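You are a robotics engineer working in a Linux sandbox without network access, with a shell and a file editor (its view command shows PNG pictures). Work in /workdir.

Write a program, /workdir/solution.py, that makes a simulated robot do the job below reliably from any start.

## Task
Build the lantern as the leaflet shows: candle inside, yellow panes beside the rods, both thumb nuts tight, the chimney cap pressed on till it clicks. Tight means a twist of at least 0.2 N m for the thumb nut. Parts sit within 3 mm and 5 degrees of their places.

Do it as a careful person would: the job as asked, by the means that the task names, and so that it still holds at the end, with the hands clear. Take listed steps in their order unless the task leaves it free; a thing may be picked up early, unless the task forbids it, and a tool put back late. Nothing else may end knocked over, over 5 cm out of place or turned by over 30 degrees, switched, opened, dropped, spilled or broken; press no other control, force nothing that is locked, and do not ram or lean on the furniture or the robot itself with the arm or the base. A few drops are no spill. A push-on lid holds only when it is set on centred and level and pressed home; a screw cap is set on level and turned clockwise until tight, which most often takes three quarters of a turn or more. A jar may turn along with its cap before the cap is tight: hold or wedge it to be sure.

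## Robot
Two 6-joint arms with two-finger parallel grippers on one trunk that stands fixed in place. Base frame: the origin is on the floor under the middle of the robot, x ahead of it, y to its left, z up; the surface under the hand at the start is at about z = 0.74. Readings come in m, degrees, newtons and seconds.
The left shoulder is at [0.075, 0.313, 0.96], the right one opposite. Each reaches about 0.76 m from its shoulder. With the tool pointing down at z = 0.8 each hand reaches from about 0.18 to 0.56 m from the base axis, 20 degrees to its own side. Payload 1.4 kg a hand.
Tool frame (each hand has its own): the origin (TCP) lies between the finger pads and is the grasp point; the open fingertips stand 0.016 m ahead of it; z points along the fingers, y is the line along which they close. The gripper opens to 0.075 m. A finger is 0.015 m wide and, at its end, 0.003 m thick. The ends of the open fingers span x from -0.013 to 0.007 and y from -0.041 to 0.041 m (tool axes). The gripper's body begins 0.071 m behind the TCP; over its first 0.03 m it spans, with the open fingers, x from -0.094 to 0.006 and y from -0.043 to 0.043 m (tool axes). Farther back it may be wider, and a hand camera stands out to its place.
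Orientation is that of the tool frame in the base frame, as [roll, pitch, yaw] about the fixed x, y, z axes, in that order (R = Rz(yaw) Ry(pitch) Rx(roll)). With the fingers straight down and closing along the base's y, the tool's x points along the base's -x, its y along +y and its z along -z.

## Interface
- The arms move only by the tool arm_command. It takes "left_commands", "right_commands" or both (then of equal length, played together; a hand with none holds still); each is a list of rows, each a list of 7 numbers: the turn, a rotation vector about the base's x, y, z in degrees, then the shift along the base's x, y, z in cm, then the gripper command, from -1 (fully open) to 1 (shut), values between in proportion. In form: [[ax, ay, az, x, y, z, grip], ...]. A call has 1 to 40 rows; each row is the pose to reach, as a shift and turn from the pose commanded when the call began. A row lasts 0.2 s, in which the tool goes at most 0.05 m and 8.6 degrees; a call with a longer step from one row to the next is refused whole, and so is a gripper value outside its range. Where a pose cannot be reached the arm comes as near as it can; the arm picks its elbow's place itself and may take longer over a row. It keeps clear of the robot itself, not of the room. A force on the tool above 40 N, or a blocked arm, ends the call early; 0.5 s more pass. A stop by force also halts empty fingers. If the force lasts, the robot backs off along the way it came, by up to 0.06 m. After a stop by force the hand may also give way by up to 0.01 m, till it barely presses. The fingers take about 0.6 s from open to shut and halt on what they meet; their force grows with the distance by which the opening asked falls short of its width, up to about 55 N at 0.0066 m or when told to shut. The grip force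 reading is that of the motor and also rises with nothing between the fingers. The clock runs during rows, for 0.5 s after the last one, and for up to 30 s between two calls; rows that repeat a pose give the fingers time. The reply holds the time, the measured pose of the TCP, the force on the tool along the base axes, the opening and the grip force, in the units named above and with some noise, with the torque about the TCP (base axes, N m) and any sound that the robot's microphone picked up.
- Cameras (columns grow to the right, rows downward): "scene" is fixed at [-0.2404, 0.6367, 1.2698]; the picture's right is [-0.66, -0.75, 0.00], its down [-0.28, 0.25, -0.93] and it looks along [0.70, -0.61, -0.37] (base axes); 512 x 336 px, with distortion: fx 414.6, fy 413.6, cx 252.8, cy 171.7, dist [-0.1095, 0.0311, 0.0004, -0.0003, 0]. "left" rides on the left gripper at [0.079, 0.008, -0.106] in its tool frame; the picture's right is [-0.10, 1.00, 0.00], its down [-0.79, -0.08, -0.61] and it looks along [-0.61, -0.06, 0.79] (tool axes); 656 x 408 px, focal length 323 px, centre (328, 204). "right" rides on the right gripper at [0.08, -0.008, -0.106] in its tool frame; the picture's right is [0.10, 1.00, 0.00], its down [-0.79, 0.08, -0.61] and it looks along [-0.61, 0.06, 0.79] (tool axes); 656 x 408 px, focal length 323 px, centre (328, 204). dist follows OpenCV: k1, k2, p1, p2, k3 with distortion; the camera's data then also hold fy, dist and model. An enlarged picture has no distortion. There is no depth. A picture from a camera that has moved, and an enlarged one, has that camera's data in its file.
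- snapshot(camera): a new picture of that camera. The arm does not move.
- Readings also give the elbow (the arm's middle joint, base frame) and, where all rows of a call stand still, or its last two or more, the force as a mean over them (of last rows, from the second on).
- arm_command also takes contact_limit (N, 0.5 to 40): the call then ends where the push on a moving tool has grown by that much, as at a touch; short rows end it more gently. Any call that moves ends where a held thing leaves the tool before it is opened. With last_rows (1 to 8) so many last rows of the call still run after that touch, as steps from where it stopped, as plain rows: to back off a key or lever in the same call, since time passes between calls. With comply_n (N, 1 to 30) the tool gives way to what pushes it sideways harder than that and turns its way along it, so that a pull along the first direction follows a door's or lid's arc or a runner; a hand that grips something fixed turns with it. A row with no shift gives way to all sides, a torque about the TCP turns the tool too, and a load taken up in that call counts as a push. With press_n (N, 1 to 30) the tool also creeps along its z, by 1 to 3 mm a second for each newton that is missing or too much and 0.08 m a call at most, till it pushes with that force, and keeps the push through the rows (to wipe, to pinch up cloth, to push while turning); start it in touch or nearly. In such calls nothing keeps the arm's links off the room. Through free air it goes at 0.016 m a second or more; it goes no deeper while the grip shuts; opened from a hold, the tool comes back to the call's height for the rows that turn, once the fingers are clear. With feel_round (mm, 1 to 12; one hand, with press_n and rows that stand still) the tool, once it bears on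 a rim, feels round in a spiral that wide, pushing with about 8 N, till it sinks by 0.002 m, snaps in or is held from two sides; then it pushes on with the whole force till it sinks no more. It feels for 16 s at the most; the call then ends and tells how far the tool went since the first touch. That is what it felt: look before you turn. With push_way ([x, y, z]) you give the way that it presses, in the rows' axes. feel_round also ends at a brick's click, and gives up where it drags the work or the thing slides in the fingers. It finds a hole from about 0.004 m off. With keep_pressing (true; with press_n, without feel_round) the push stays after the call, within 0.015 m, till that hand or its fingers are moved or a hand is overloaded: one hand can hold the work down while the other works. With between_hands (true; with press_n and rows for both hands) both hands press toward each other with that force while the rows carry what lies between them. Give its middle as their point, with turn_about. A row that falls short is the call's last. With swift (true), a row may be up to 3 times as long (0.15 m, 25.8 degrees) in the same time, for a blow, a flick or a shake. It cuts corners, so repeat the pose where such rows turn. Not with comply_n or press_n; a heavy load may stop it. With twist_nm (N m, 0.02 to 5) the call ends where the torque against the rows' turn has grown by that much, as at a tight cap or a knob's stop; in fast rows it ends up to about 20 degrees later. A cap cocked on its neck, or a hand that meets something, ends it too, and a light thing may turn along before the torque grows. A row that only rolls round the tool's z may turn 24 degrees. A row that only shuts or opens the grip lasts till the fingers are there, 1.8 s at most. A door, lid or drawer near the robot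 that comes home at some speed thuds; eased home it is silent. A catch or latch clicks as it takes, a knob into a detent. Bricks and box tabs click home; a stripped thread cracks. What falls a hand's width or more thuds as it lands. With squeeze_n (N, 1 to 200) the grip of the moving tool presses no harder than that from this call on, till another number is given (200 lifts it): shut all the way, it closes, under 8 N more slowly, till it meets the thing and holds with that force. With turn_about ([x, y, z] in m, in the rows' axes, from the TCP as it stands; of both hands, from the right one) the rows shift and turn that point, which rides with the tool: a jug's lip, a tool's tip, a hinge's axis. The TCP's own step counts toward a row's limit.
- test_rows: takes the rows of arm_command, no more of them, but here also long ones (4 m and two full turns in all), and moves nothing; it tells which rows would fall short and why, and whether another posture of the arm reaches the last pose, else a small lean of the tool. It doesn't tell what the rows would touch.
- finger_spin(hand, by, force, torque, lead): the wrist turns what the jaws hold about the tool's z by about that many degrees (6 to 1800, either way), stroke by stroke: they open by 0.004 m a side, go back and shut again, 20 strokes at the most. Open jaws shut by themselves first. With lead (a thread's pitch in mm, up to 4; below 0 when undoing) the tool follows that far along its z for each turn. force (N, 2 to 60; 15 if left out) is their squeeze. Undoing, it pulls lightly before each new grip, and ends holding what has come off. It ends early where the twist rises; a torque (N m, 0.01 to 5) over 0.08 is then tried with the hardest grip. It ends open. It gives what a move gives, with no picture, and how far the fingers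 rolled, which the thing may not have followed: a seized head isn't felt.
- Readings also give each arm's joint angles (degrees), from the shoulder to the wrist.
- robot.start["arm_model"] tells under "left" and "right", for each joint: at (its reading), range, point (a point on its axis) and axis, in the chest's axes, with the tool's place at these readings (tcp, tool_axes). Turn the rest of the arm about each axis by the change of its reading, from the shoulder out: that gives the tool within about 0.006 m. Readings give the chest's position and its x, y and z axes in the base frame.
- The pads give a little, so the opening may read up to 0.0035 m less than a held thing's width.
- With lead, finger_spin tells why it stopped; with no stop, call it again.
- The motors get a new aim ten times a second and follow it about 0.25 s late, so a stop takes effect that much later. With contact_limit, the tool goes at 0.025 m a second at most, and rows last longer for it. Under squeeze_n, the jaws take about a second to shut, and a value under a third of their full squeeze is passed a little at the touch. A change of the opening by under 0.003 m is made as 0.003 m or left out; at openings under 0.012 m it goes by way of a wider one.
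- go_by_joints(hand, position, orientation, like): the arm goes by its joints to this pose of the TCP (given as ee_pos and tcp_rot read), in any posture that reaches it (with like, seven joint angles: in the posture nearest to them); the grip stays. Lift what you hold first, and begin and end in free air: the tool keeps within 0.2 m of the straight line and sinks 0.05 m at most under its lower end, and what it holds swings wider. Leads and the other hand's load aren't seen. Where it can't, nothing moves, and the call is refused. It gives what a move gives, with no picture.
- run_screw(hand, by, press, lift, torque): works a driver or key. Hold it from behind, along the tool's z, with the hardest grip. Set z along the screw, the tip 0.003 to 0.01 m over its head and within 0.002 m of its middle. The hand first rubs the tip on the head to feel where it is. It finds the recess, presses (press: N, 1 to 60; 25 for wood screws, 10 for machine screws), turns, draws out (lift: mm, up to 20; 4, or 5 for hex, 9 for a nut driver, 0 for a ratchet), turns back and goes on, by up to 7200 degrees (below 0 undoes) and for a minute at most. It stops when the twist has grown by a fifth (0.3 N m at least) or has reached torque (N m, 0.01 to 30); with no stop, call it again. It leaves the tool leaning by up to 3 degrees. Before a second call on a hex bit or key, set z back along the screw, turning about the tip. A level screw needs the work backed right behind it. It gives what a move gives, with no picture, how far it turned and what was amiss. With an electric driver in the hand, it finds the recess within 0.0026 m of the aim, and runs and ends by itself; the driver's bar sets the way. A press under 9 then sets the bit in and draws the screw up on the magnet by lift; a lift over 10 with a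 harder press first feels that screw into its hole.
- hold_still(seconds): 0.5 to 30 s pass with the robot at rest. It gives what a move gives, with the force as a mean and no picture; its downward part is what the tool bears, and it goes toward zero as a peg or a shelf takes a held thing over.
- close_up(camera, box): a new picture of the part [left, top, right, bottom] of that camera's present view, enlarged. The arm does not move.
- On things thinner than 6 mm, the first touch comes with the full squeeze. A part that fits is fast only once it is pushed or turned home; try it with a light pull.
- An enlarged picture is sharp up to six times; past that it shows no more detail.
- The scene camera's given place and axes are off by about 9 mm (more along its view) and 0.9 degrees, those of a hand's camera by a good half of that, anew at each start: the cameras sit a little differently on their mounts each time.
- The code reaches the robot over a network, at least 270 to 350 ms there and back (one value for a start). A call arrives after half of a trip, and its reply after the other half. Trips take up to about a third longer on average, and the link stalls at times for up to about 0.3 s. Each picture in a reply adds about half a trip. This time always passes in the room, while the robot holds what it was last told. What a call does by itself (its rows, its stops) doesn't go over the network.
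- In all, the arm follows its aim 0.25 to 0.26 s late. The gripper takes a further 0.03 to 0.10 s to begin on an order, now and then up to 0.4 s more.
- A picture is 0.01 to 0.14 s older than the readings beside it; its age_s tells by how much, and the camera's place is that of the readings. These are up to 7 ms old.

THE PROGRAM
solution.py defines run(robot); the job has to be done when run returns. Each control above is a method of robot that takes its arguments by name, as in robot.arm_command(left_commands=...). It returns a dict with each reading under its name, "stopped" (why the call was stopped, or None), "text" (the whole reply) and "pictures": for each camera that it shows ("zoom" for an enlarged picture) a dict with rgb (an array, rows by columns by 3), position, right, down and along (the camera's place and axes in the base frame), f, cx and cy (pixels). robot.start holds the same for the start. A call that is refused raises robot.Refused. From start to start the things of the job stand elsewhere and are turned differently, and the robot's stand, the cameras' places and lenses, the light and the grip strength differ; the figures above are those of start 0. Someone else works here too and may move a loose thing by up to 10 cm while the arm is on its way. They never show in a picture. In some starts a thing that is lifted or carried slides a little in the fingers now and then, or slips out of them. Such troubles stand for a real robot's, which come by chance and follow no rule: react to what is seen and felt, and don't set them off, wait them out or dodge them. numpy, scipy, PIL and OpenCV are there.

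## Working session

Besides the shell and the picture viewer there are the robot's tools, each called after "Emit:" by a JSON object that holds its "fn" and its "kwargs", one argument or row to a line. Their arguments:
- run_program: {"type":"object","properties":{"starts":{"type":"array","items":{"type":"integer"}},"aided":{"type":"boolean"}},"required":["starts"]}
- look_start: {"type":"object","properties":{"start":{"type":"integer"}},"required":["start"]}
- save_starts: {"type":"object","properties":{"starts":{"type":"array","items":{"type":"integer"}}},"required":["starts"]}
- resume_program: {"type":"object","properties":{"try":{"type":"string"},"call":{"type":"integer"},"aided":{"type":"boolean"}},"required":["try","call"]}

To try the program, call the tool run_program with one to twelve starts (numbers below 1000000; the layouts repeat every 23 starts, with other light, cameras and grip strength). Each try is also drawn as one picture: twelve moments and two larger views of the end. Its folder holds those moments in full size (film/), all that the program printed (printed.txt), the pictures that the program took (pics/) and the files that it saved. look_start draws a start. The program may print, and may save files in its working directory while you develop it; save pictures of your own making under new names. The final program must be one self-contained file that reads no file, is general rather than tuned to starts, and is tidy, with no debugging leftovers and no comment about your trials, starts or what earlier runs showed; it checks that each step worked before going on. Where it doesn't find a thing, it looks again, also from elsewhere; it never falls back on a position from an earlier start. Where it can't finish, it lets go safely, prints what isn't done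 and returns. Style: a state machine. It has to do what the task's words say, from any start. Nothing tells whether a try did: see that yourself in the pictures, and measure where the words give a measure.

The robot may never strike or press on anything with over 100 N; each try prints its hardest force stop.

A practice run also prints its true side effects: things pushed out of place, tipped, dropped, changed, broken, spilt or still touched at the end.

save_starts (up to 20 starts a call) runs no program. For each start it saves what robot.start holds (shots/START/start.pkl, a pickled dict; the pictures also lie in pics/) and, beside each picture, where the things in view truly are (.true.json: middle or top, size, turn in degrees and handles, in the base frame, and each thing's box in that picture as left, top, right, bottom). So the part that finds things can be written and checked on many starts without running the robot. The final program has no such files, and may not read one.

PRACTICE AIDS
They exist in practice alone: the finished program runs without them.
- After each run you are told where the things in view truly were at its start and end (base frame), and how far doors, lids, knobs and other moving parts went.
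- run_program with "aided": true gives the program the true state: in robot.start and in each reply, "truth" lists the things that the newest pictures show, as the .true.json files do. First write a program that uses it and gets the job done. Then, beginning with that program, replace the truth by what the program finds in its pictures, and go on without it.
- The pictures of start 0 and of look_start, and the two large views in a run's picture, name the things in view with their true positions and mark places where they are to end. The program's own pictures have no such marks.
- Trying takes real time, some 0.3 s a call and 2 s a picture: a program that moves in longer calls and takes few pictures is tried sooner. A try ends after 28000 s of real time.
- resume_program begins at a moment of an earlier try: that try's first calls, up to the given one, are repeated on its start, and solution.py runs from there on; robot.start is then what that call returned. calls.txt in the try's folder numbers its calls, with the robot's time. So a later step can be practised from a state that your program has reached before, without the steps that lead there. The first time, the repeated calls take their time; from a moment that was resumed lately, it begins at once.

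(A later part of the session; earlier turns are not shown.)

Emit:
{"fn": "run_program", "kwargs": {
  "starts": [347,348,349,350,351,352,353,354,355,356,357,358]
}}

```text
start 347: the program ran to its end; ended at 1360 s after 605 calls; force stops 0; side effects: none; picture: runs/066_start347/film.png
truly, at the start (base frame, m): lantern base middle [0.494, 0.018, 0.813], turned -111.0 degrees; grooved post middle [0.603, 0.204, 0.812], turned -81.0 degrees; grooved post middle [0.557, 0.197, 0.812], turned -81.0 degrees; grooved post middle [0.512, 0.189, 0.812], turned -81.0 degrees; grooved post middle [0.466, 0.182, 0.812], turned -81.0 degrees; red glass pane middle [0.584, 0.308, 0.802], turned -81.0 degrees; red glass pane middle [0.539, 0.301, 0.802], turned -81.0 degrees; yellow glass pane middle [0.497, 0.294, 0.802], turned -81.0 degrees; yellow glass pane middle [0.451, 0.287, 0.802], turned -81.0 degrees; pillar candle middle [0.415, -0.225, 0.77], turned 141.0 degrees; lantern roof middle [0.646, -0.326, 0.781], turned 176.0 degrees; thumb nut middle [0.501, -0.243, 0.757], turned 38.0 degrees; thumb nut middle [0.485, -0.287, 0.757], turned 90.0 degrees; chimney cap middle [0.494, -0.414, 0.752], turned 11.0 degrees; striped cloth middle [0.477, -0.565, 0.761], its own corners [[0.583, -0.551, 0.753], [0.55, -0.643, 0.741], [0.472, -0.616, 0.788], [0.414, -0.469, 0.741]], 25% lying open; teal t-shirt middle [0.503, 0.539, 0.772], its own corners (two of the hem, then the upper outer ends) [[0.424, 0.535, 0.741], [0.496, 0.543, 0.741], [0.552, 0.441, 0.741], [0.448, 0.616, 0.741]], the middle of its top edge [0.587, 0.517, 0.745], 20% lying open
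truly, at the end (base frame, m): lantern base middle [0.279, -0.018, 0.813], turned -102.0 degrees; grooved post middle [0.241, 0.042, 0.808], turned -102.0 degrees; grooved post middle [0.22, -0.056, 0.808], turned 168.0 degrees; grooved post middle [0.339, 0.021, 0.808], turned -102.0 degrees; grooved post middle [0.318, -0.077, 0.808], turned -102.0 degrees; red glass pane middle [0.231, -0.007, 0.816], turned -102.0 degrees; red glass pane middle [0.329, -0.029, 0.816], turned -102.0 degrees; yellow glass pane middle [0.29, 0.031, 0.816], turned -12.0 degrees; yellow glass pane middle [0.269, -0.067, 0.816], turned -12.0 degrees; pillar candle middle [0.279, -0.017, 0.794], turned 145.0 degrees; lantern roof middle [0.28, -0.017, 0.901], turned -101.0 degrees; thumb nut middle [0.263, -0.096, 0.882], turned 54.0 degrees; thumb nut middle [0.296, 0.06, 0.882], turned 180.0 degrees; chimney cap middle [0.28, -0.017, 0.936], turned 91.0 degrees; pane stand middle [0.526, 0.258, 0.757], turned -80.0 degrees; square parts board middle [0.56, -0.26, 0.745], turned -90.0 degrees

start 348: the program ran to its end; ended at 1572 s after 701 calls; force stops 0; side effects: none; picture: runs/066_start348/film.png
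truly, at the start (base frame, m): lantern base middle [0.466, 0.041, 0.813], turned -108.0 degrees; grooved post middle [0.62, 0.25, 0.812], turned -91.0 degrees; grooved post middle [0.574, 0.25, 0.812], turned -91.0 degrees; grooved post middle [0.528, 0.251, 0.812], turned -91.0 degrees; grooved post middle [0.482, 0.251, 0.812], turned -91.0 degrees; red glass pane middle [0.619, 0.356, 0.802], turned -91.0 degrees; red glass pane middle [0.573, 0.356, 0.802], turned -91.0 degrees; yellow glass pane middle [0.53, 0.357, 0.802], turned -91.0 degrees; yellow glass pane middle [0.484, 0.357, 0.802], turned -91.0 degrees; pillar candle middle [0.525, -0.171, 0.78], turned 169.0 degrees; lantern roof middle [0.644, -0.244, 0.781], turned 98.0 degrees; thumb nut middle [0.419, -0.192, 0.747], turned 139.0 degrees; thumb nut middle [0.477, -0.231, 0.757], turned 92.0 degrees; chimney cap middle [0.489, -0.341, 0.752], turned -132.0 degrees; striped cloth middle [0.477, -0.515, 0.761], its own corners [[0.583, -0.501, 0.753], [0.55, -0.593, 0.741], [0.472, -0.566, 0.788], [0.414, -0.419, 0.741]], 25% lying open; teal t-shirt middle [0.503, 0.589, 0.772], its own corners (two of the hem, then the upper outer ends) [[0.424, 0.585, 0.741], [0.496, 0.593, 0.741], [0.552, 0.491, 0.741], [0.448, 0.666, 0.741]], the middle of its top edge [0.587, 0.567, 0.745], 20% lying open
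truly, at the end (base frame, m): lantern base middle [0.276, -0.014, 0.813], turned -104.0 degrees; grooved post middle [0.239, 0.047, 0.808], turned -104.0 degrees; grooved post middle [0.216, -0.05, 0.808], turned 166.0 degrees; grooved post middle [0.337, 0.023, 0.808], turned -104.0 degrees; grooved post middle [0.312, -0.074, 0.808], turned -104.0 degrees; red glass pane middle [0.228, -0.002, 0.816], turned 76.0 degrees; red glass pane middle [0.324, -0.025, 0.816], turned 76.0 degrees; yellow glass pane middle [0.288, 0.035, 0.816], turned 166.0 degrees; yellow glass pane middle [0.264, -0.062, 0.816], turned 166.0 degrees; pillar candle middle [0.275, -0.014, 0.794], turned -130.0 degrees; lantern roof middle [0.276, -0.014, 0.901], turned 75.0 degrees; thumb nut middle [0.295, 0.064, 0.882], turned 50.0 degrees; thumb nut middle [0.257, -0.091, 0.882], turned 101.0 degrees; chimney cap middle [0.276, -0.014, 0.936], turned -13.0 degrees; pane stand middle [0.553, 0.315, 0.757], turned -90.0 degrees; striped cloth middle [0.477, -0.515, 0.761], its own corners [[0.583, -0.501, 0.753], [0.55, -0.593, 0.741], [0.472, -0.566, 0.788], [0.414, -0.419, 0.741]], 25% lying open
leave: the red pane did not stay in its place
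leave: the red pane did not stay in its place

start 349: the program ran to its end; ended at 1623 s after 755 calls; force stops 0; side effects: none; picture: runs/066_start349/film.png
truly, at the start (base frame, m): lantern base middle [0.464, 0.115, 0.813], turned -102.0 degrees; grooved post middle [0.598, 0.283, 0.812], turned -93.0 degrees; grooved post middle [0.553, 0.286, 0.812], turned -93.0 degrees; grooved post middle [0.507, 0.288, 0.812], turned -93.0 degrees; grooved post middle [0.461, 0.29, 0.812], turned -93.0 degrees; red glass pane middle [0.602, 0.389, 0.802], turned -93.0 degrees; red glass pane middle [0.556, 0.392, 0.802], turned -93.0 degrees; yellow glass pane middle [0.513, 0.394, 0.802], turned -93.0 degrees; yellow glass pane middle [0.467, 0.396, 0.802], turned -93.0 degrees; pillar candle middle [0.401, -0.082, 0.77], turned 16.0 degrees; lantern roof middle [0.626, -0.247, 0.781], turned -57.0 degrees; thumb nut middle [0.459, -0.099, 0.757], turned -152.0 degrees; thumb nut middle [0.485, -0.187, 0.757], turned 90.0 degrees; chimney cap middle [0.471, -0.319, 0.752], turned 44.0 degrees; striped cloth middle [0.477, -0.465, 0.761], its own corners [[0.583, -0.451, 0.753], [0.55, -0.543, 0.741], [0.472, -0.516, 0.788], [0.414, -0.369, 0.741]], 25% lying open; teal t-shirt middle [0.503, 0.639, 0.772], its own corners (two of the hem, then the upper outer ends) [[0.424, 0.635, 0.741], [0.496, 0.643, 0.741], [0.552, 0.541, 0.741], [0.448, 0.716, 0.741]], the middle of its top edge [0.587, 0.617, 0.745], 20% lying open
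truly, at the end (base frame, m): lantern base middle [0.285, -0.011, 0.813], turned -103.0 degrees; grooved post middle [0.247, 0.049, 0.808], turned -103.0 degrees; grooved post middle [0.224, -0.049, 0.808], turned 167.0 degrees; grooved post middle [0.345, 0.026, 0.808], turned -103.0 degrees; grooved post middle [0.322, -0.071, 0.808], turned -103.0 degrees; red glass pane middle [0.236, 0.0, 0.816], turned 77.0 degrees; red glass pane middle [0.333, -0.022, 0.816], turned 77.0 degrees; yellow glass pane middle [0.296, 0.037, 0.816], turned 167.0 degrees; yellow glass pane middle [0.273, -0.06, 0.816], turned 167.0 degrees; pillar candle middle [0.284, -0.011, 0.794], turned 48.0 degrees; lantern roof middle [0.286, -0.011, 0.901], turned -103.0 degrees; thumb nut middle [0.303, 0.067, 0.882], turned 50.0 degrees; thumb nut middle [0.266, -0.089, 0.882], turned 56.0 degrees; chimney cap middle [0.286, -0.011, 0.936], turned 74.0 degrees; striped cloth middle [0.477, -0.465, 0.761], its own corners [[0.583, -0.451, 0.753], [0.55, -0.543, 0.741], [0.472, -0.516, 0.788], [0.414, -0.369, 0.741]], 25% lying open; pane stand middle [0.534, 0.35, 0.757], turned -93.0 degrees

start 350: the program ran to its end; ended at 1727 s after 714 calls; force stops 1, the hardest at 40 N; side effects: none; picture: runs/066_start350/film.png
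truly, at the start (base frame, m): lantern base middle [0.505, 0.171, 0.813], turned -76.0 degrees; grooved post middle [0.561, 0.337, 0.812], turned -108.0 degrees; grooved post middle [0.517, 0.352, 0.812], turned -108.0 degrees; grooved post middle [0.473, 0.366, 0.812], turned -108.0 degrees; grooved post middle [0.43, 0.381, 0.812], turned -108.0 degrees; red glass pane middle [0.593, 0.439, 0.802], turned -108.0 degrees; red glass pane middle [0.549, 0.453, 0.802], turned -108.0 degrees; yellow glass pane middle [0.508, 0.467, 0.802], turned -108.0 degrees; yellow glass pane middle [0.465, 0.481, 0.802], turned -108.0 degrees; pillar candle middle [0.397, 0.013, 0.77], turned 74.0 degrees; lantern roof middle [0.595, -0.11, 0.781], turned -90.0 degrees; thumb nut middle [0.383, -0.076, 0.747], turned -153.0 degrees; thumb nut middle [0.485, -0.137, 0.757], turned 90.0 degrees; chimney cap middle [0.466, -0.255, 0.752], turned 95.0 degrees; square parts board middle [0.56, -0.11, 0.745], turned -90.0 degrees; teal t-shirt middle [0.503, 0.689, 0.772], its own corners (two of the hem, then the upper outer ends) [[0.424, 0.685, 0.741], [0.496, 0.693, 0.741], [0.552, 0.591, 0.741], [0.448, 0.766, 0.741]], the middle of its top edge [0.587, 0.666, 0.745], 20% lying open
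truly, at the end (base frame, m): lantern base middle [0.293, -0.018, 0.813], turned -82.0 degrees; grooved post middle [0.237, 0.025, 0.808], turned -172.0 degrees; grooved post middle [0.336, 0.039, 0.808], turned -172.0 degrees; grooved post middle [0.25, -0.074, 0.808], turned -173.0 degrees; grooved post middle [0.35, -0.061, 0.808], turned -172.0 degrees; red glass pane middle [0.244, -0.025, 0.816], turned 97.0 degrees; red glass pane middle [0.343, -0.012, 0.816], turned 97.0 degrees; yellow glass pane middle [0.286, 0.032, 0.816], turned -172.0 degrees; yellow glass pane middle [0.3, -0.068, 0.816], turned -172.0 degrees; pillar candle middle [0.293, -0.018, 0.794], turned -8.0 degrees; lantern roof middle [0.294, -0.017, 0.901], turned -82.0 degrees; thumb nut middle [0.283, 0.061, 0.882], turned 134.0 degrees; thumb nut middle [0.304, -0.097, 0.882], turned 77.0 degrees; chimney cap middle [0.294, -0.017, 0.936], turned 134.0 degrees; striped cloth middle [0.477, -0.415, 0.761], its own corners [[0.583, -0.401, 0.753], [0.55, -0.493, 0.741], [0.472, -0.466, 0.788], [0.414, -0.319, 0.741]], 25% lying open; pane stand middle [0.518, 0.422, 0.757], turned -108.0 degrees
draw_base: stopped in row 4 (left hand): the force on the tool passed its limit at 40 N (the readings are from after the stop); the commanded pose is now the measured one

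start 351: the program ran to its end; ended at 1511 s after 646 calls; force stops 0; side effects: none; picture: runs/066_start351/film.png
truly, at the start (base frame, m): lantern base middle [0.489, -0.001, 0.813], turned -61.0 degrees; grooved post middle [0.608, 0.204, 0.812], turned -88.0 degrees; grooved post middle [0.562, 0.202, 0.812], turned -88.0 degrees; grooved post middle [0.516, 0.201, 0.812], turned -88.0 degrees; grooved post middle [0.47, 0.199, 0.812], turned -88.0 degrees; red glass pane middle [0.602, 0.31, 0.802], turned -88.0 degrees; red glass pane middle [0.556, 0.308, 0.802], turned -88.0 degrees; yellow glass pane middle [0.514, 0.307, 0.802], turned -88.0 degrees; yellow glass pane middle [0.468, 0.305, 0.802], turned -88.0 degrees; pillar candle middle [0.394, -0.208, 0.77], turned 93.0 degrees; lantern roof middle [0.653, -0.309, 0.781], turned 152.0 degrees; thumb nut middle [0.388, -0.264, 0.747], turned 54.0 degrees; thumb nut middle [0.485, -0.287, 0.757], turned 90.0 degrees; chimney cap middle [0.464, -0.413, 0.752], turned -77.0 degrees; teal t-shirt middle [0.503, 0.539, 0.772], its own corners (two of the hem, then the upper outer ends) [[0.424, 0.535, 0.741], [0.496, 0.543, 0.741], [0.552, 0.441, 0.741], [0.448, 0.616, 0.741]], the middle of its top edge [0.587, 0.516, 0.745], 20% lying open; square parts board middle [0.56, -0.26, 0.745], turned -90.0 degrees
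truly, at the end (base frame, m): lantern base middle [0.28, -0.015, 0.813], turned -83.0 degrees; grooved post middle [0.224, 0.029, 0.808], turned -173.0 degrees; grooved post middle [0.324, 0.041, 0.808], turned -173.0 degrees; grooved post middle [0.236, -0.07, 0.808], turned -173.0 degrees; grooved post middle [0.335, -0.059, 0.808], turned -173.0 degrees; red glass pane middle [0.23, -0.021, 0.816], turned 97.0 degrees; red glass pane middle [0.329, -0.009, 0.816], turned 97.0 degrees; yellow glass pane middle [0.274, 0.035, 0.816], turned -173.0 degrees; yellow glass pane middle [0.285, -0.065, 0.816], turned -173.0 degrees; pillar candle middle [0.279, -0.015, 0.794], turned 115.0 degrees; lantern roof middle [0.28, -0.014, 0.901], turned -83.0 degrees; thumb nut middle [0.27, 0.065, 0.882], turned -176.0 degrees; thumb nut middle [0.289, -0.094, 0.882], turned 101.0 degrees; chimney cap middle [0.28, -0.014, 0.936], turned -11.0 degrees; pane stand middle [0.537, 0.266, 0.757], turned -88.0 degrees; square parts board middle [0.56, -0.26, 0.745], turned -90.0 degrees

start 352: the program ran to its end; ended at 1560 s after 662 calls; force stops 0; side effects: none; picture: runs/066_start352/film.png
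truly, at the start (base frame, m): lantern base middle [0.485, 0.052, 0.813], turned -76.0 degrees; grooved post middle [0.617, 0.247, 0.812], turned -86.0 degrees; grooved post middle [0.571, 0.244, 0.812], turned -86.0 degrees; grooved post middle [0.525, 0.241, 0.812], turned -86.0 degrees; grooved post middle [0.479, 0.238, 0.812], turned -86.0 degrees; red glass pane middle [0.608, 0.353, 0.802], turned -86.0 degrees; red glass pane middle [0.562, 0.35, 0.802], turned -86.0 degrees; yellow glass pane middle [0.519, 0.347, 0.802], turned -86.0 degrees; yellow glass pane middle [0.474, 0.344, 0.802], turned -86.0 degrees; pillar candle middle [0.584, -0.063, 0.759], turned 3.0 degrees; lantern roof middle [0.638, -0.214, 0.781], turned 4.0 degrees; thumb nut middle [0.411, -0.189, 0.747], turned 102.0 degrees; chimney cap middle [0.457, -0.327, 0.759], turned -173.0 degrees; striped cloth middle [0.477, -0.515, 0.761], its own corners [[0.583, -0.501, 0.753], [0.55, -0.593, 0.741], [0.472, -0.566, 0.788], [0.414, -0.419, 0.741]], 25% lying open; teal t-shirt middle [0.503, 0.589, 0.772], its own corners (two of the hem, then the upper outer ends) [[0.424, 0.585, 0.741], [0.496, 0.593, 0.741], [0.552, 0.491, 0.741], [0.448, 0.666, 0.741]], the middle of its top edge [0.587, 0.567, 0.745], 20% lying open; pane stand middle [0.543, 0.308, 0.757], turned -86.0 degrees
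truly, at the end (base frame, m): lantern base middle [0.279, -0.015, 0.813], turned -81.0 degrees; grooved post middle [0.221, 0.027, 0.808], turned -171.0 degrees; grooved post middle [0.32, 0.042, 0.808], turned -171.0 degrees; grooved post middle [0.237, -0.072, 0.808], turned -171.0 degrees; grooved post middle [0.335, -0.057, 0.808], turned -171.0 degrees; red glass pane middle [0.229, -0.023, 0.816], turned 99.0 degrees; red glass pane middle [0.328, -0.007, 0.816], turned 99.0 degrees; yellow glass pane middle [0.27, 0.034, 0.816], turned -171.0 degrees; yellow glass pane middle [0.286, -0.064, 0.816], turned -171.0 degrees; pillar candle middle [0.278, -0.015, 0.794], turned 53.0 degrees; lantern roof middle [0.279, -0.014, 0.901], turned 99.0 degrees; thumb nut middle [0.266, 0.064, 0.882], turned -160.0 degrees; thumb nut middle [0.291, -0.094, 0.882], turned 77.0 degrees; chimney cap middle [0.279, -0.014, 0.936], turned -42.0 degrees; pane stand middle [0.546, 0.309, 0.757], turned -86.0 degrees; striped cloth middle [0.476, -0.515, 0.761], its own corners [[0.583, -0.501, 0.753], [0.55, -0.593, 0.741], [0.469, -0.566, 0.767], [0.414, -0.419, 0.741]], 26% lying open

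start 353: the program ran to its end; ended at 1390 s after 642 calls; force stops 0; side effects: none; picture: runs/066_start353/film.png
truly, at the start (base frame, m): lantern base middle [0.507, -0.074, 0.813], turned -76.0 degrees; grooved post middle [0.563, 0.138, 0.812], turned -104.0 degrees; grooved post middle [0.518, 0.149, 0.812], turned -104.0 degrees; grooved post middle [0.473, 0.16, 0.812], turned -104.0 degrees; grooved post middle [0.429, 0.171, 0.812], turned -104.0 degrees; red glass pane middle [0.587, 0.241, 0.802], turned -104.0 degrees; red glass pane middle [0.542, 0.252, 0.802], turned -104.0 degrees; yellow glass pane middle [0.501, 0.262, 0.802], turned -104.0 degrees; yellow glass pane middle [0.456, 0.274, 0.802], turned -104.0 degrees; pillar candle middle [0.485, -0.23, 0.78], turned 90.0 degrees; lantern roof middle [0.605, -0.326, 0.781], turned 95.0 degrees; thumb nut middle [0.422, -0.277, 0.747], turned -50.0 degrees; thumb nut middle [0.485, -0.337, 0.757], turned 90.0 degrees; chimney cap middle [0.523, -0.458, 0.752], turned -180.0 degrees; teal t-shirt middle [0.503, 0.489, 0.772], its own corners (two of the hem, then the upper outer ends) [[0.424, 0.485, 0.741], [0.496, 0.493, 0.741], [0.552, 0.391, 0.741], [0.448, 0.566, 0.741]], the middle of its top edge [0.587, 0.467, 0.745], 20% lying open; striped cloth middle [0.477, -0.615, 0.761], its own corners [[0.583, -0.601, 0.753], [0.55, -0.693, 0.741], [0.472, -0.666, 0.788], [0.414, -0.519, 0.741]], 25% lying open
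truly, at the end (base frame, m): lantern base middle [0.284, -0.018, 0.813], turned -85.0 degrees; grooved post middle [0.229, 0.028, 0.808], turned -175.0 degrees; grooved post middle [0.329, 0.036, 0.808], turned -175.0 degrees; grooved post middle [0.238, -0.072, 0.808], turned -175.0 degrees; grooved post middle [0.338, -0.063, 0.808], turned -175.0 degrees; red glass pane middle [0.234, -0.022, 0.816], turned 95.0 degrees; red glass pane middle [0.334, -0.014, 0.816], turned 95.0 degrees; yellow glass pane middle [0.28, 0.032, 0.816], turned -175.0 degrees; yellow glass pane middle [0.287, -0.068, 0.816], turned -175.0 degrees; pillar candle middle [0.283, -0.018, 0.794], turned 140.0 degrees; lantern roof middle [0.284, -0.017, 0.901], turned 95.0 degrees; thumb nut middle [0.277, 0.062, 0.882], turned 69.0 degrees; thumb nut middle [0.29, -0.097, 0.882], turned 130.0 degrees; chimney cap middle [0.284, -0.017, 0.936], turned -117.0 degrees; pane stand middle [0.516, 0.217, 0.757], turned -103.0 degrees; teal t-shirt middle [0.503, 0.489, 0.772], its own corners (two of the hem, then the upper outer ends) [[0.424, 0.485, 0.741], [0.496, 0.493, 0.741], [0.552, 0.391, 0.741], [0.448, 0.566, 0.741]], the middle of its top edge [0.587, 0.467, 0.745], 20% lying open
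fetch: the nut is not where it was

start 354: the program ran to its end; ended at 1430 s after 629 calls; force stops 0; side effects: none; picture: runs/066_start354/film.png
truly, at the start (base frame, m): lantern base middle [0.474, -0.024, 0.813], turned -109.0 degrees; grooved post middle [0.627, 0.155, 0.812], turned -86.0 degrees; grooved post middle [0.581, 0.152, 0.812], turned -86.0 degrees; grooved post middle [0.535, 0.148, 0.812], turned -86.0 degrees; grooved post middle [0.49, 0.145, 0.812], turned -86.0 degrees; red glass pane middle [0.618, 0.261, 0.802], turned -86.0 degrees; red glass pane middle [0.572, 0.257, 0.802], turned -86.0 degrees; yellow glass pane middle [0.529, 0.254, 0.802], turned -86.0 degrees; yellow glass pane middle [0.483, 0.251, 0.802], turned -86.0 degrees; pillar candle middle [0.503, -0.219, 0.78], turned -22.0 degrees; lantern roof middle [0.655, -0.337, 0.781], turned -167.0 degrees; thumb nut middle [0.43, -0.25, 0.747], turned 96.0 degrees; thumb nut middle [0.485, -0.337, 0.757], turned 90.0 degrees; chimney cap middle [0.412, -0.391, 0.752], turned 111.0 degrees; teal t-shirt middle [0.503, 0.489, 0.772], its own corners (two of the hem, then the upper outer ends) [[0.424, 0.485, 0.741], [0.496, 0.493, 0.741], [0.552, 0.391, 0.741], [0.448, 0.566, 0.741]], the middle of its top edge [0.587, 0.467, 0.745], 20% lying open; square parts board middle [0.56, -0.31, 0.745], turned -90.0 degrees
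truly, at the end (base frame, m): lantern base middle [0.283, -0.01, 0.813], turned -104.0 degrees; grooved post middle [0.246, 0.051, 0.808], turned -104.0 degrees; grooved post middle [0.222, -0.046, 0.808], turned 166.0 degrees; grooved post middle [0.343, 0.027, 0.808], turned -104.0 degrees; grooved post middle [0.319, -0.07, 0.808], turned -104.0 degrees; red glass pane middle [0.234, 0.002, 0.816], turned -104.0 degrees; red glass pane middle [0.331, -0.022, 0.816], turned -104.0 degrees; yellow glass pane middle [0.294, 0.039, 0.816], turned -14.0 degrees; yellow glass pane middle [0.271, -0.058, 0.816], turned -14.0 degrees; pillar candle middle [0.283, -0.009, 0.794], turned 53.0 degrees; lantern roof middle [0.283, -0.009, 0.901], turned -103.0 degrees; thumb nut middle [0.302, 0.068, 0.882], turned 36.0 degrees; thumb nut middle [0.264, -0.087, 0.882], turned 111.0 degrees; chimney cap middle [0.283, -0.009, 0.936], turned -164.0 degrees; teal t-shirt middle [0.503, 0.489, 0.772], its own corners (two of the hem, then the upper outer ends) [[0.424, 0.485, 0.741], [0.496, 0.493, 0.741], [0.552, 0.391, 0.741], [0.448, 0.566, 0.741]], the middle of its top edge [0.587, 0.467, 0.745], 20% lying open; square parts board middle [0.56, -0.31, 0.745], turned -90.0 degrees

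start 355: the program ran to its end; ended at 1484 s after 641 calls; force stops 0; side effects: none; picture: runs/066_start355/film.png
truly, at the start (base frame, m): lantern base middle [0.487, 0.007, 0.813], turned -124.0 degrees; grooved post middle [0.599, 0.184, 0.812], turned -95.0 degrees; grooved post middle [0.554, 0.188, 0.812], turned -95.0 degrees; grooved post middle [0.508, 0.192, 0.812], turned -95.0 degrees; grooved post middle [0.462, 0.196, 0.812], turned -95.0 degrees; red glass pane middle [0.607, 0.29, 0.802], turned -95.0 degrees; red glass pane middle [0.561, 0.294, 0.802], turned -95.0 degrees; yellow glass pane middle [0.519, 0.298, 0.802], turned -95.0 degrees; yellow glass pane middle [0.473, 0.302, 0.802], turned -95.0 degrees; pillar candle middle [0.483, -0.23, 0.78], turned 42.0 degrees; lantern roof middle [0.595, -0.26, 0.781], turned -90.0 degrees; thumb nut middle [0.39, -0.253, 0.747], turned -32.0 degrees; thumb nut middle [0.485, -0.287, 0.757], turned 90.0 degrees; chimney cap middle [0.518, -0.417, 0.752], turned -177.0 degrees; striped cloth middle [0.477, -0.565, 0.761], its own corners [[0.583, -0.551, 0.753], [0.55, -0.643, 0.741], [0.472, -0.616, 0.788], [0.414, -0.469, 0.741]], 25% lying open; teal t-shirt middle [0.503, 0.539, 0.772], its own corners (two of the hem, then the upper outer ends) [[0.424, 0.535, 0.741], [0.496, 0.543, 0.741], [0.552, 0.441, 0.741], [0.448, 0.616, 0.741]], the middle of its top edge [0.587, 0.517, 0.745], 20% lying open
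truly, at the end (base frame, m): lantern base middle [0.289, -0.016, 0.813], turned -105.0 degrees; grooved post middle [0.253, 0.045, 0.808], turned -104.0 degrees; grooved post middle [0.228, -0.052, 0.808], turned 165.0 degrees; grooved post middle [0.35, 0.019, 0.808], turned -105.0 degrees; grooved post middle [0.325, -0.077, 0.808], turned -105.0 degrees; red glass pane middle [0.241, -0.004, 0.816], turned 76.0 degrees; red glass pane middle [0.337, -0.029, 0.816], turned 75.0 degrees; yellow glass pane middle [0.301, 0.032, 0.816], turned 165.0 degrees; yellow glass pane middle [0.276, -0.064, 0.816], turned 165.0 degrees; pillar candle middle [0.288, -0.016, 0.794], turned 118.0 degrees; lantern roof middle [0.289, -0.016, 0.901], turned -104.0 degrees; thumb nut middle [0.269, -0.094, 0.882], turned 93.0 degrees; chimney cap middle [0.289, -0.016, 0.936], turned -88.0 degrees; pane stand middle [0.518, 0.255, 0.757], turned -95.0 degrees; square parts board middle [0.56, -0.26, 0.745], turned -90.0 degrees; teal t-shirt middle [0.503, 0.539, 0.772], its own corners (two of the hem, then the upper outer ends) [[0.424, 0.535, 0.741], [0.496, 0.543, 0.741], [0.552, 0.441, 0.741], [0.448, 0.616, 0.741]], the middle of its top edge [0.587, 0.517, 0.745], 20% lying open

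start 356: the program ran to its end; ended at 1663 s after 719 calls; force stops 0; side effects: none; picture: runs/066_start356/film.png
truly, at the start (base frame, m): lantern base middle [0.498, -0.049, 0.813], turned -79.0 degrees; grooved post middle [0.594, 0.124, 0.812], turned -101.0 degrees; grooved post middle [0.549, 0.132, 0.812], turned -101.0 degrees; grooved post middle [0.504, 0.141, 0.812], turned -101.0 degrees; grooved post middle [0.459, 0.15, 0.812], turned -101.0 degrees; red glass pane middle [0.613, 0.228, 0.802], turned -101.0 degrees; red glass pane middle [0.568, 0.237, 0.802], turned -101.0 degrees; yellow glass pane middle [0.525, 0.245, 0.802], turned -101.0 degrees; yellow glass pane middle [0.48, 0.253, 0.802], turned -101.0 degrees; pillar candle middle [0.429, -0.198, 0.77], turned -148.0 degrees; lantern roof middle [0.614, -0.35, 0.781], turned -101.0 degrees; thumb nut middle [0.39, -0.312, 0.747], turned 171.0 degrees; thumb nut middle [0.485, -0.337, 0.757], turned 90.0 degrees; chimney cap middle [0.478, -0.418, 0.762], turned -95.0 degrees; teal t-shirt middle [0.503, 0.489, 0.772], its own corners (two of the hem, then the upper outer ends) [[0.424, 0.485, 0.741], [0.496, 0.493, 0.741], [0.552, 0.391, 0.741], [0.448, 0.566, 0.741]], the middle of its top edge [0.587, 0.467, 0.745], 20% lying open; square parts board middle [0.56, -0.31, 0.745], turned -90.0 degrees
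truly, at the end (base frame, m): lantern base middle [0.288, -0.023, 0.813], turned -91.0 degrees; grooved post middle [0.239, 0.028, 0.808], turned 179.0 degrees; grooved post middle [0.339, 0.027, 0.808], turned 180.0 degrees; grooved post middle [0.237, -0.072, 0.808], turned 179.0 degrees; grooved post middle [0.337, -0.073, 0.808], turned 179.0 degrees; red glass pane middle [0.238, -0.022, 0.816], turned 89.0 degrees; red glass pane middle [0.338, -0.024, 0.816], turned 89.0 degrees; yellow glass pane middle [0.289, 0.027, 0.816], turned 179.0 degrees; yellow glass pane middle [0.287, -0.073, 0.816], turned 179.0 degrees; pillar candle middle [0.287, -0.023, 0.794], turned -132.0 degrees; lantern roof middle [0.287, -0.024, 0.901], turned -91.0 degrees; thumb nut middle [0.289, 0.057, 0.882], turned 89.0 degrees; thumb nut middle [0.287, -0.103, 0.882], turned -138.0 degrees; chimney cap middle [0.287, -0.024, 0.936], turned -19.0 degrees; teal t-shirt middle [0.503, 0.489, 0.772], its own corners (two of the hem, then the upper outer ends) [[0.424, 0.485, 0.741], [0.496, 0.493, 0.741], [0.552, 0.391, 0.741], [0.448, 0.566, 0.741]], the middle of its top edge [0.587, 0.467, 0.745], 20% lying open; pane stand middle [0.541, 0.199, 0.757], turned -100.0 degrees
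fetch: the nut is not where it was

start 357: the program ran to its end; ended at 1600 s after 703 calls; force stops 0; side effects: none; picture: runs/066_start357/film.png
truly, at the start (base frame, m): lantern base middle [0.491, 0.025, 0.813], turned -77.0 degrees; grooved post middle [0.582, 0.187, 0.812], turned -93.0 degrees; grooved post middle [0.536, 0.189, 0.812], turned -93.0 degrees; grooved post middle [0.49, 0.191, 0.812], turned -93.0 degrees; grooved post middle [0.444, 0.193, 0.812], turned -93.0 degrees; red glass pane middle [0.585, 0.293, 0.802], turned -93.0 degrees; red glass pane middle [0.539, 0.295, 0.802], turned -93.0 degrees; yellow glass pane middle [0.496, 0.297, 0.802], turned -93.0 degrees; yellow glass pane middle [0.451, 0.299, 0.802], turned -93.0 degrees; pillar candle middle [0.478, -0.107, 0.759], turned -180.0 degrees; lantern roof middle [0.607, -0.308, 0.781], turned 80.0 degrees; thumb nut middle [0.438, -0.242, 0.752], turned -88.0 degrees; thumb nut middle [0.485, -0.287, 0.757], turned 90.0 degrees; chimney cap middle [0.45, -0.394, 0.752], turned 44.0 degrees; teal t-shirt middle [0.503, 0.539, 0.772], its own corners (two of the hem, then the upper outer ends) [[0.424, 0.535, 0.741], [0.496, 0.543, 0.741], [0.552, 0.441, 0.741], [0.448, 0.616, 0.741]], the middle of its top edge [0.587, 0.517, 0.745], 20% lying open; striped cloth middle [0.477, -0.565, 0.761], its own corners [[0.583, -0.551, 0.753], [0.55, -0.643, 0.741], [0.472, -0.616, 0.788], [0.414, -0.469, 0.741]], 25% lying open
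truly, at the end (base frame, m): lantern base middle [0.292, -0.011, 0.813], turned -81.0 degrees; grooved post middle [0.235, 0.03, 0.808], turned -170.0 degrees; grooved post middle [0.334, 0.046, 0.808], turned -171.0 degrees; grooved post middle [0.251, -0.068, 0.808], turned -171.0 degrees; grooved post middle [0.35, -0.053, 0.808], turned -171.0 degrees; red glass pane middle [0.243, -0.019, 0.816], turned 99.0 degrees; red glass pane middle [0.342, -0.004, 0.816], turned 99.0 degrees; yellow glass pane middle [0.285, 0.038, 0.816], turned -171.0 degrees; yellow glass pane middle [0.301, -0.06, 0.816], turned -171.0 degrees; pillar candle middle [0.292, -0.012, 0.794], turned -108.0 degrees; lantern roof middle [0.293, -0.012, 0.901], turned 99.0 degrees; thumb nut middle [0.305, -0.09, 0.882], turned 30.0 degrees; thumb nut middle [0.28, 0.068, 0.882], turned 14.0 degrees; chimney cap middle [0.293, -0.012, 0.936], turned 67.0 degrees; pane stand middle [0.518, 0.255, 0.757], turned -93.0 degrees; square parts board middle [0.56, -0.26, 0.745], turned -90.0 degrees
insert: the yellow pane does not go home

start 358: the program ran to its end; ended at 1427 s after 634 calls; force stops 0; side effects: none; picture: runs/066_start358/film.png
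truly, at the start (base frame, m): lantern base middle [0.468, -0.033, 0.813], turned -92.0 degrees; grooved post middle [0.607, 0.132, 0.812], turned -98.0 degrees; grooved post middle [0.561, 0.138, 0.812], turned -98.0 degrees; grooved post middle [0.516, 0.144, 0.812], turned -98.0 degrees; grooved post middle [0.47, 0.151, 0.812], turned -98.0 degrees; red glass pane middle [0.62, 0.237, 0.802], turned -98.0 degrees; red glass pane middle [0.574, 0.243, 0.802], turned -98.0 degrees; yellow glass pane middle [0.532, 0.249, 0.802], turned -98.0 degrees; yellow glass pane middle [0.486, 0.255, 0.802], turned -98.0 degrees; pillar candle middle [0.504, -0.177, 0.77], turned 95.0 degrees; lantern roof middle [0.628, -0.333, 0.781], turned -73.0 degrees; thumb nut middle [0.441, -0.283, 0.749], turned -89.0 degrees; thumb nut middle [0.485, -0.337, 0.757], turned 90.0 degrees; chimney cap middle [0.467, -0.403, 0.762], turned 92.0 degrees; teal t-shirt middle [0.503, 0.489, 0.772], its own corners (two of the hem, then the upper outer ends) [[0.424, 0.485, 0.741], [0.496, 0.493, 0.741], [0.552, 0.391, 0.741], [0.448, 0.566, 0.741]], the middle of its top edge [0.587, 0.466, 0.745], 20% lying open; square parts board middle [0.56, -0.31, 0.745], turned -90.0 degrees
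truly, at the end (base frame, m): lantern base middle [0.28, -0.016, 0.813], turned -91.0 degrees; grooved post middle [0.23, 0.035, 0.808], turned 179.0 degrees; grooved post middle [0.33, 0.034, 0.808], turned 180.0 degrees; grooved post middle [0.229, -0.065, 0.808], turned 179.0 degrees; grooved post middle [0.329, -0.066, 0.808], turned 180.0 degrees; red glass pane middle [0.23, -0.015, 0.816], turned 90.0 degrees; red glass pane middle [0.329, -0.016, 0.816], turned 90.0 degrees; yellow glass pane middle [0.28, 0.034, 0.816], turned 179.0 degrees; yellow glass pane middle [0.279, -0.066, 0.816], turned 179.0 degrees; pillar candle middle [0.279, -0.016, 0.794], turned 125.0 degrees; lantern roof middle [0.281, -0.015, 0.901], turned -91.0 degrees; thumb nut middle [0.279, -0.096, 0.882], turned -104.0 degrees; thumb nut middle [0.281, 0.064, 0.882], turned 51.0 degrees; chimney cap middle [0.281, -0.015, 0.936], turned 179.0 degrees; teal t-shirt middle [0.503, 0.489, 0.772], its own corners (two of the hem, then the upper outer ends) [[0.424, 0.485, 0.741], [0.496, 0.493, 0.741], [0.552, 0.391, 0.741], [0.448, 0.566, 0.741]], the middle of its top edge [0.587, 0.466, 0.745], 20% lying open; square parts board middle [0.56, -0.31, 0.745], turned -90.0 degrees
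```

```bash
cd /workdir && cmp solution.py old/final_B.py && echo same; for d in runs/066_*; do echo "== $d: $(cat $d/printed.txt | tr '\n' '|' | cut -c1-300)"; done; ls runs/066_start355 runs/066_start355/film; ls runs/066_start355/pics | tail -8; cat dev/vp.py
```

```text
same
== runs/066_start347: 
== runs/066_start348: leave: the red pane did not stay in its place|leave: the red pane did not stay in its place|
== runs/066_start349: 
== runs/066_start350: draw_base: stopped in row 4 (left hand): the force on the tool passed its limit at 40 N (the readings are from after the stop); the commanded pose is now the measured one|
== runs/066_start351: 
== runs/066_start352: 
== runs/066_start353: fetch: the nut is not where it was|
== runs/066_start354: 
== runs/066_start355: 
== runs/066_start356: fetch: the nut is not where it was|
== runs/066_start357: insert: the yellow pane does not go home|
== runs/066_start358: 
runs/066_start355:
calls.txt
film
film.png
pics
printed.txt
solution.py

runs/066_start355/film:
00_0s.png
01_43s.png
02_110s.png
03_153s.png
04_225s.png
05_349s.png
06_489s.png
07_760s.png
08_898s.png
09_1050s.png
10_1294s.png
11_1484s.png
695_zoom.json
695_zoom.png
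696_zoom.json
696_zoom.png
698_zoom.json
698_zoom.png
700_zoom.json
700_zoom.png
"""vp.py ncols scale RUN/NNN ... : whole pictures of saved fits (plain), upright"""
from base import *
ims=[]
for a in sys.argv[3:]:
    r,n=a.split('/')
    f=glob.glob(f'/workdir/runs/{r}/dbg/{n}*.pkl')[0]
    d=load(f); ps=d[1] if isinstance(d[0],str) else d[0]
    for p in ps: ims.append(draw(p,[],float(sys.argv[2]),txt=a[4:]))
show(ims,int(sys.argv[1]))
```

View /workdir/runs/066_start355/film.png

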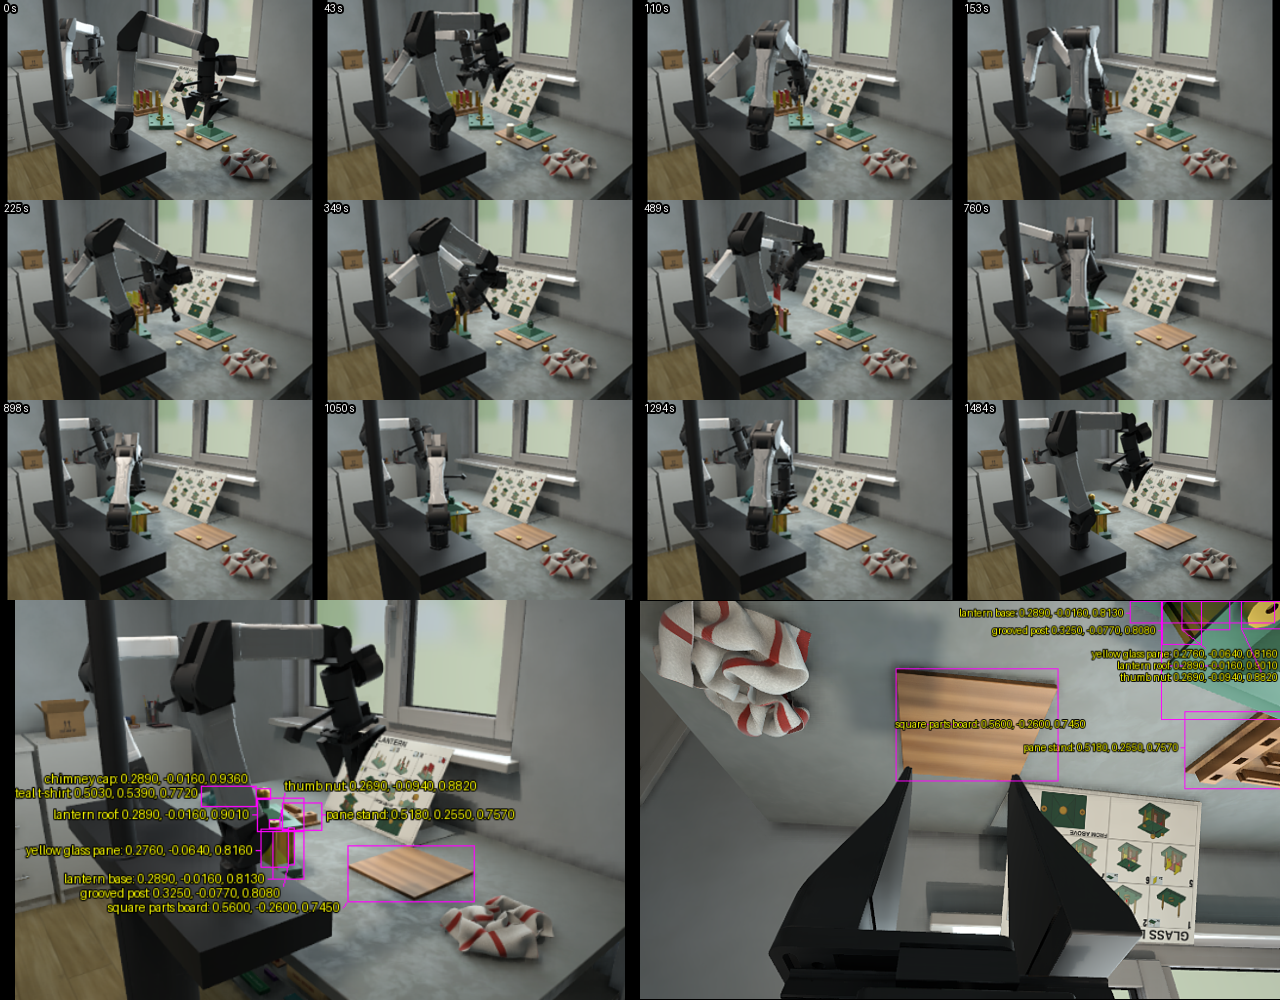

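```bash
cd /workdir && python3 - <<'E'
import cv2,glob,numpy as np
fs=sorted(glob.glob('runs/066_start355/pics/*.png'))[-4:]
ims=[cv2.resize(cv2.imread(f)[::-1,::-1],(656,408)) for f in fs]
cv2.imwrite('tmp/a.png',np.vstack([np.hstack(ims[:2]),np.hstack(ims[2:])]))
print(fs)
E
grep -n -i "stop" runs/066_start350/calls.txt | head; head -3 runs/066_start350/calls.txt | cut -c1-300
```

```text
['runs/066_start355/pics/695_zoom.png', 'runs/066_start355/pics/696_zoom.png', 'runs/066_start355/pics/698_zoom.png', 'runs/066_start355/pics/700_zoom.png']
1 0.2 s snapshot
2 0.9 s snapshot
3 5.2 s arm_command
```

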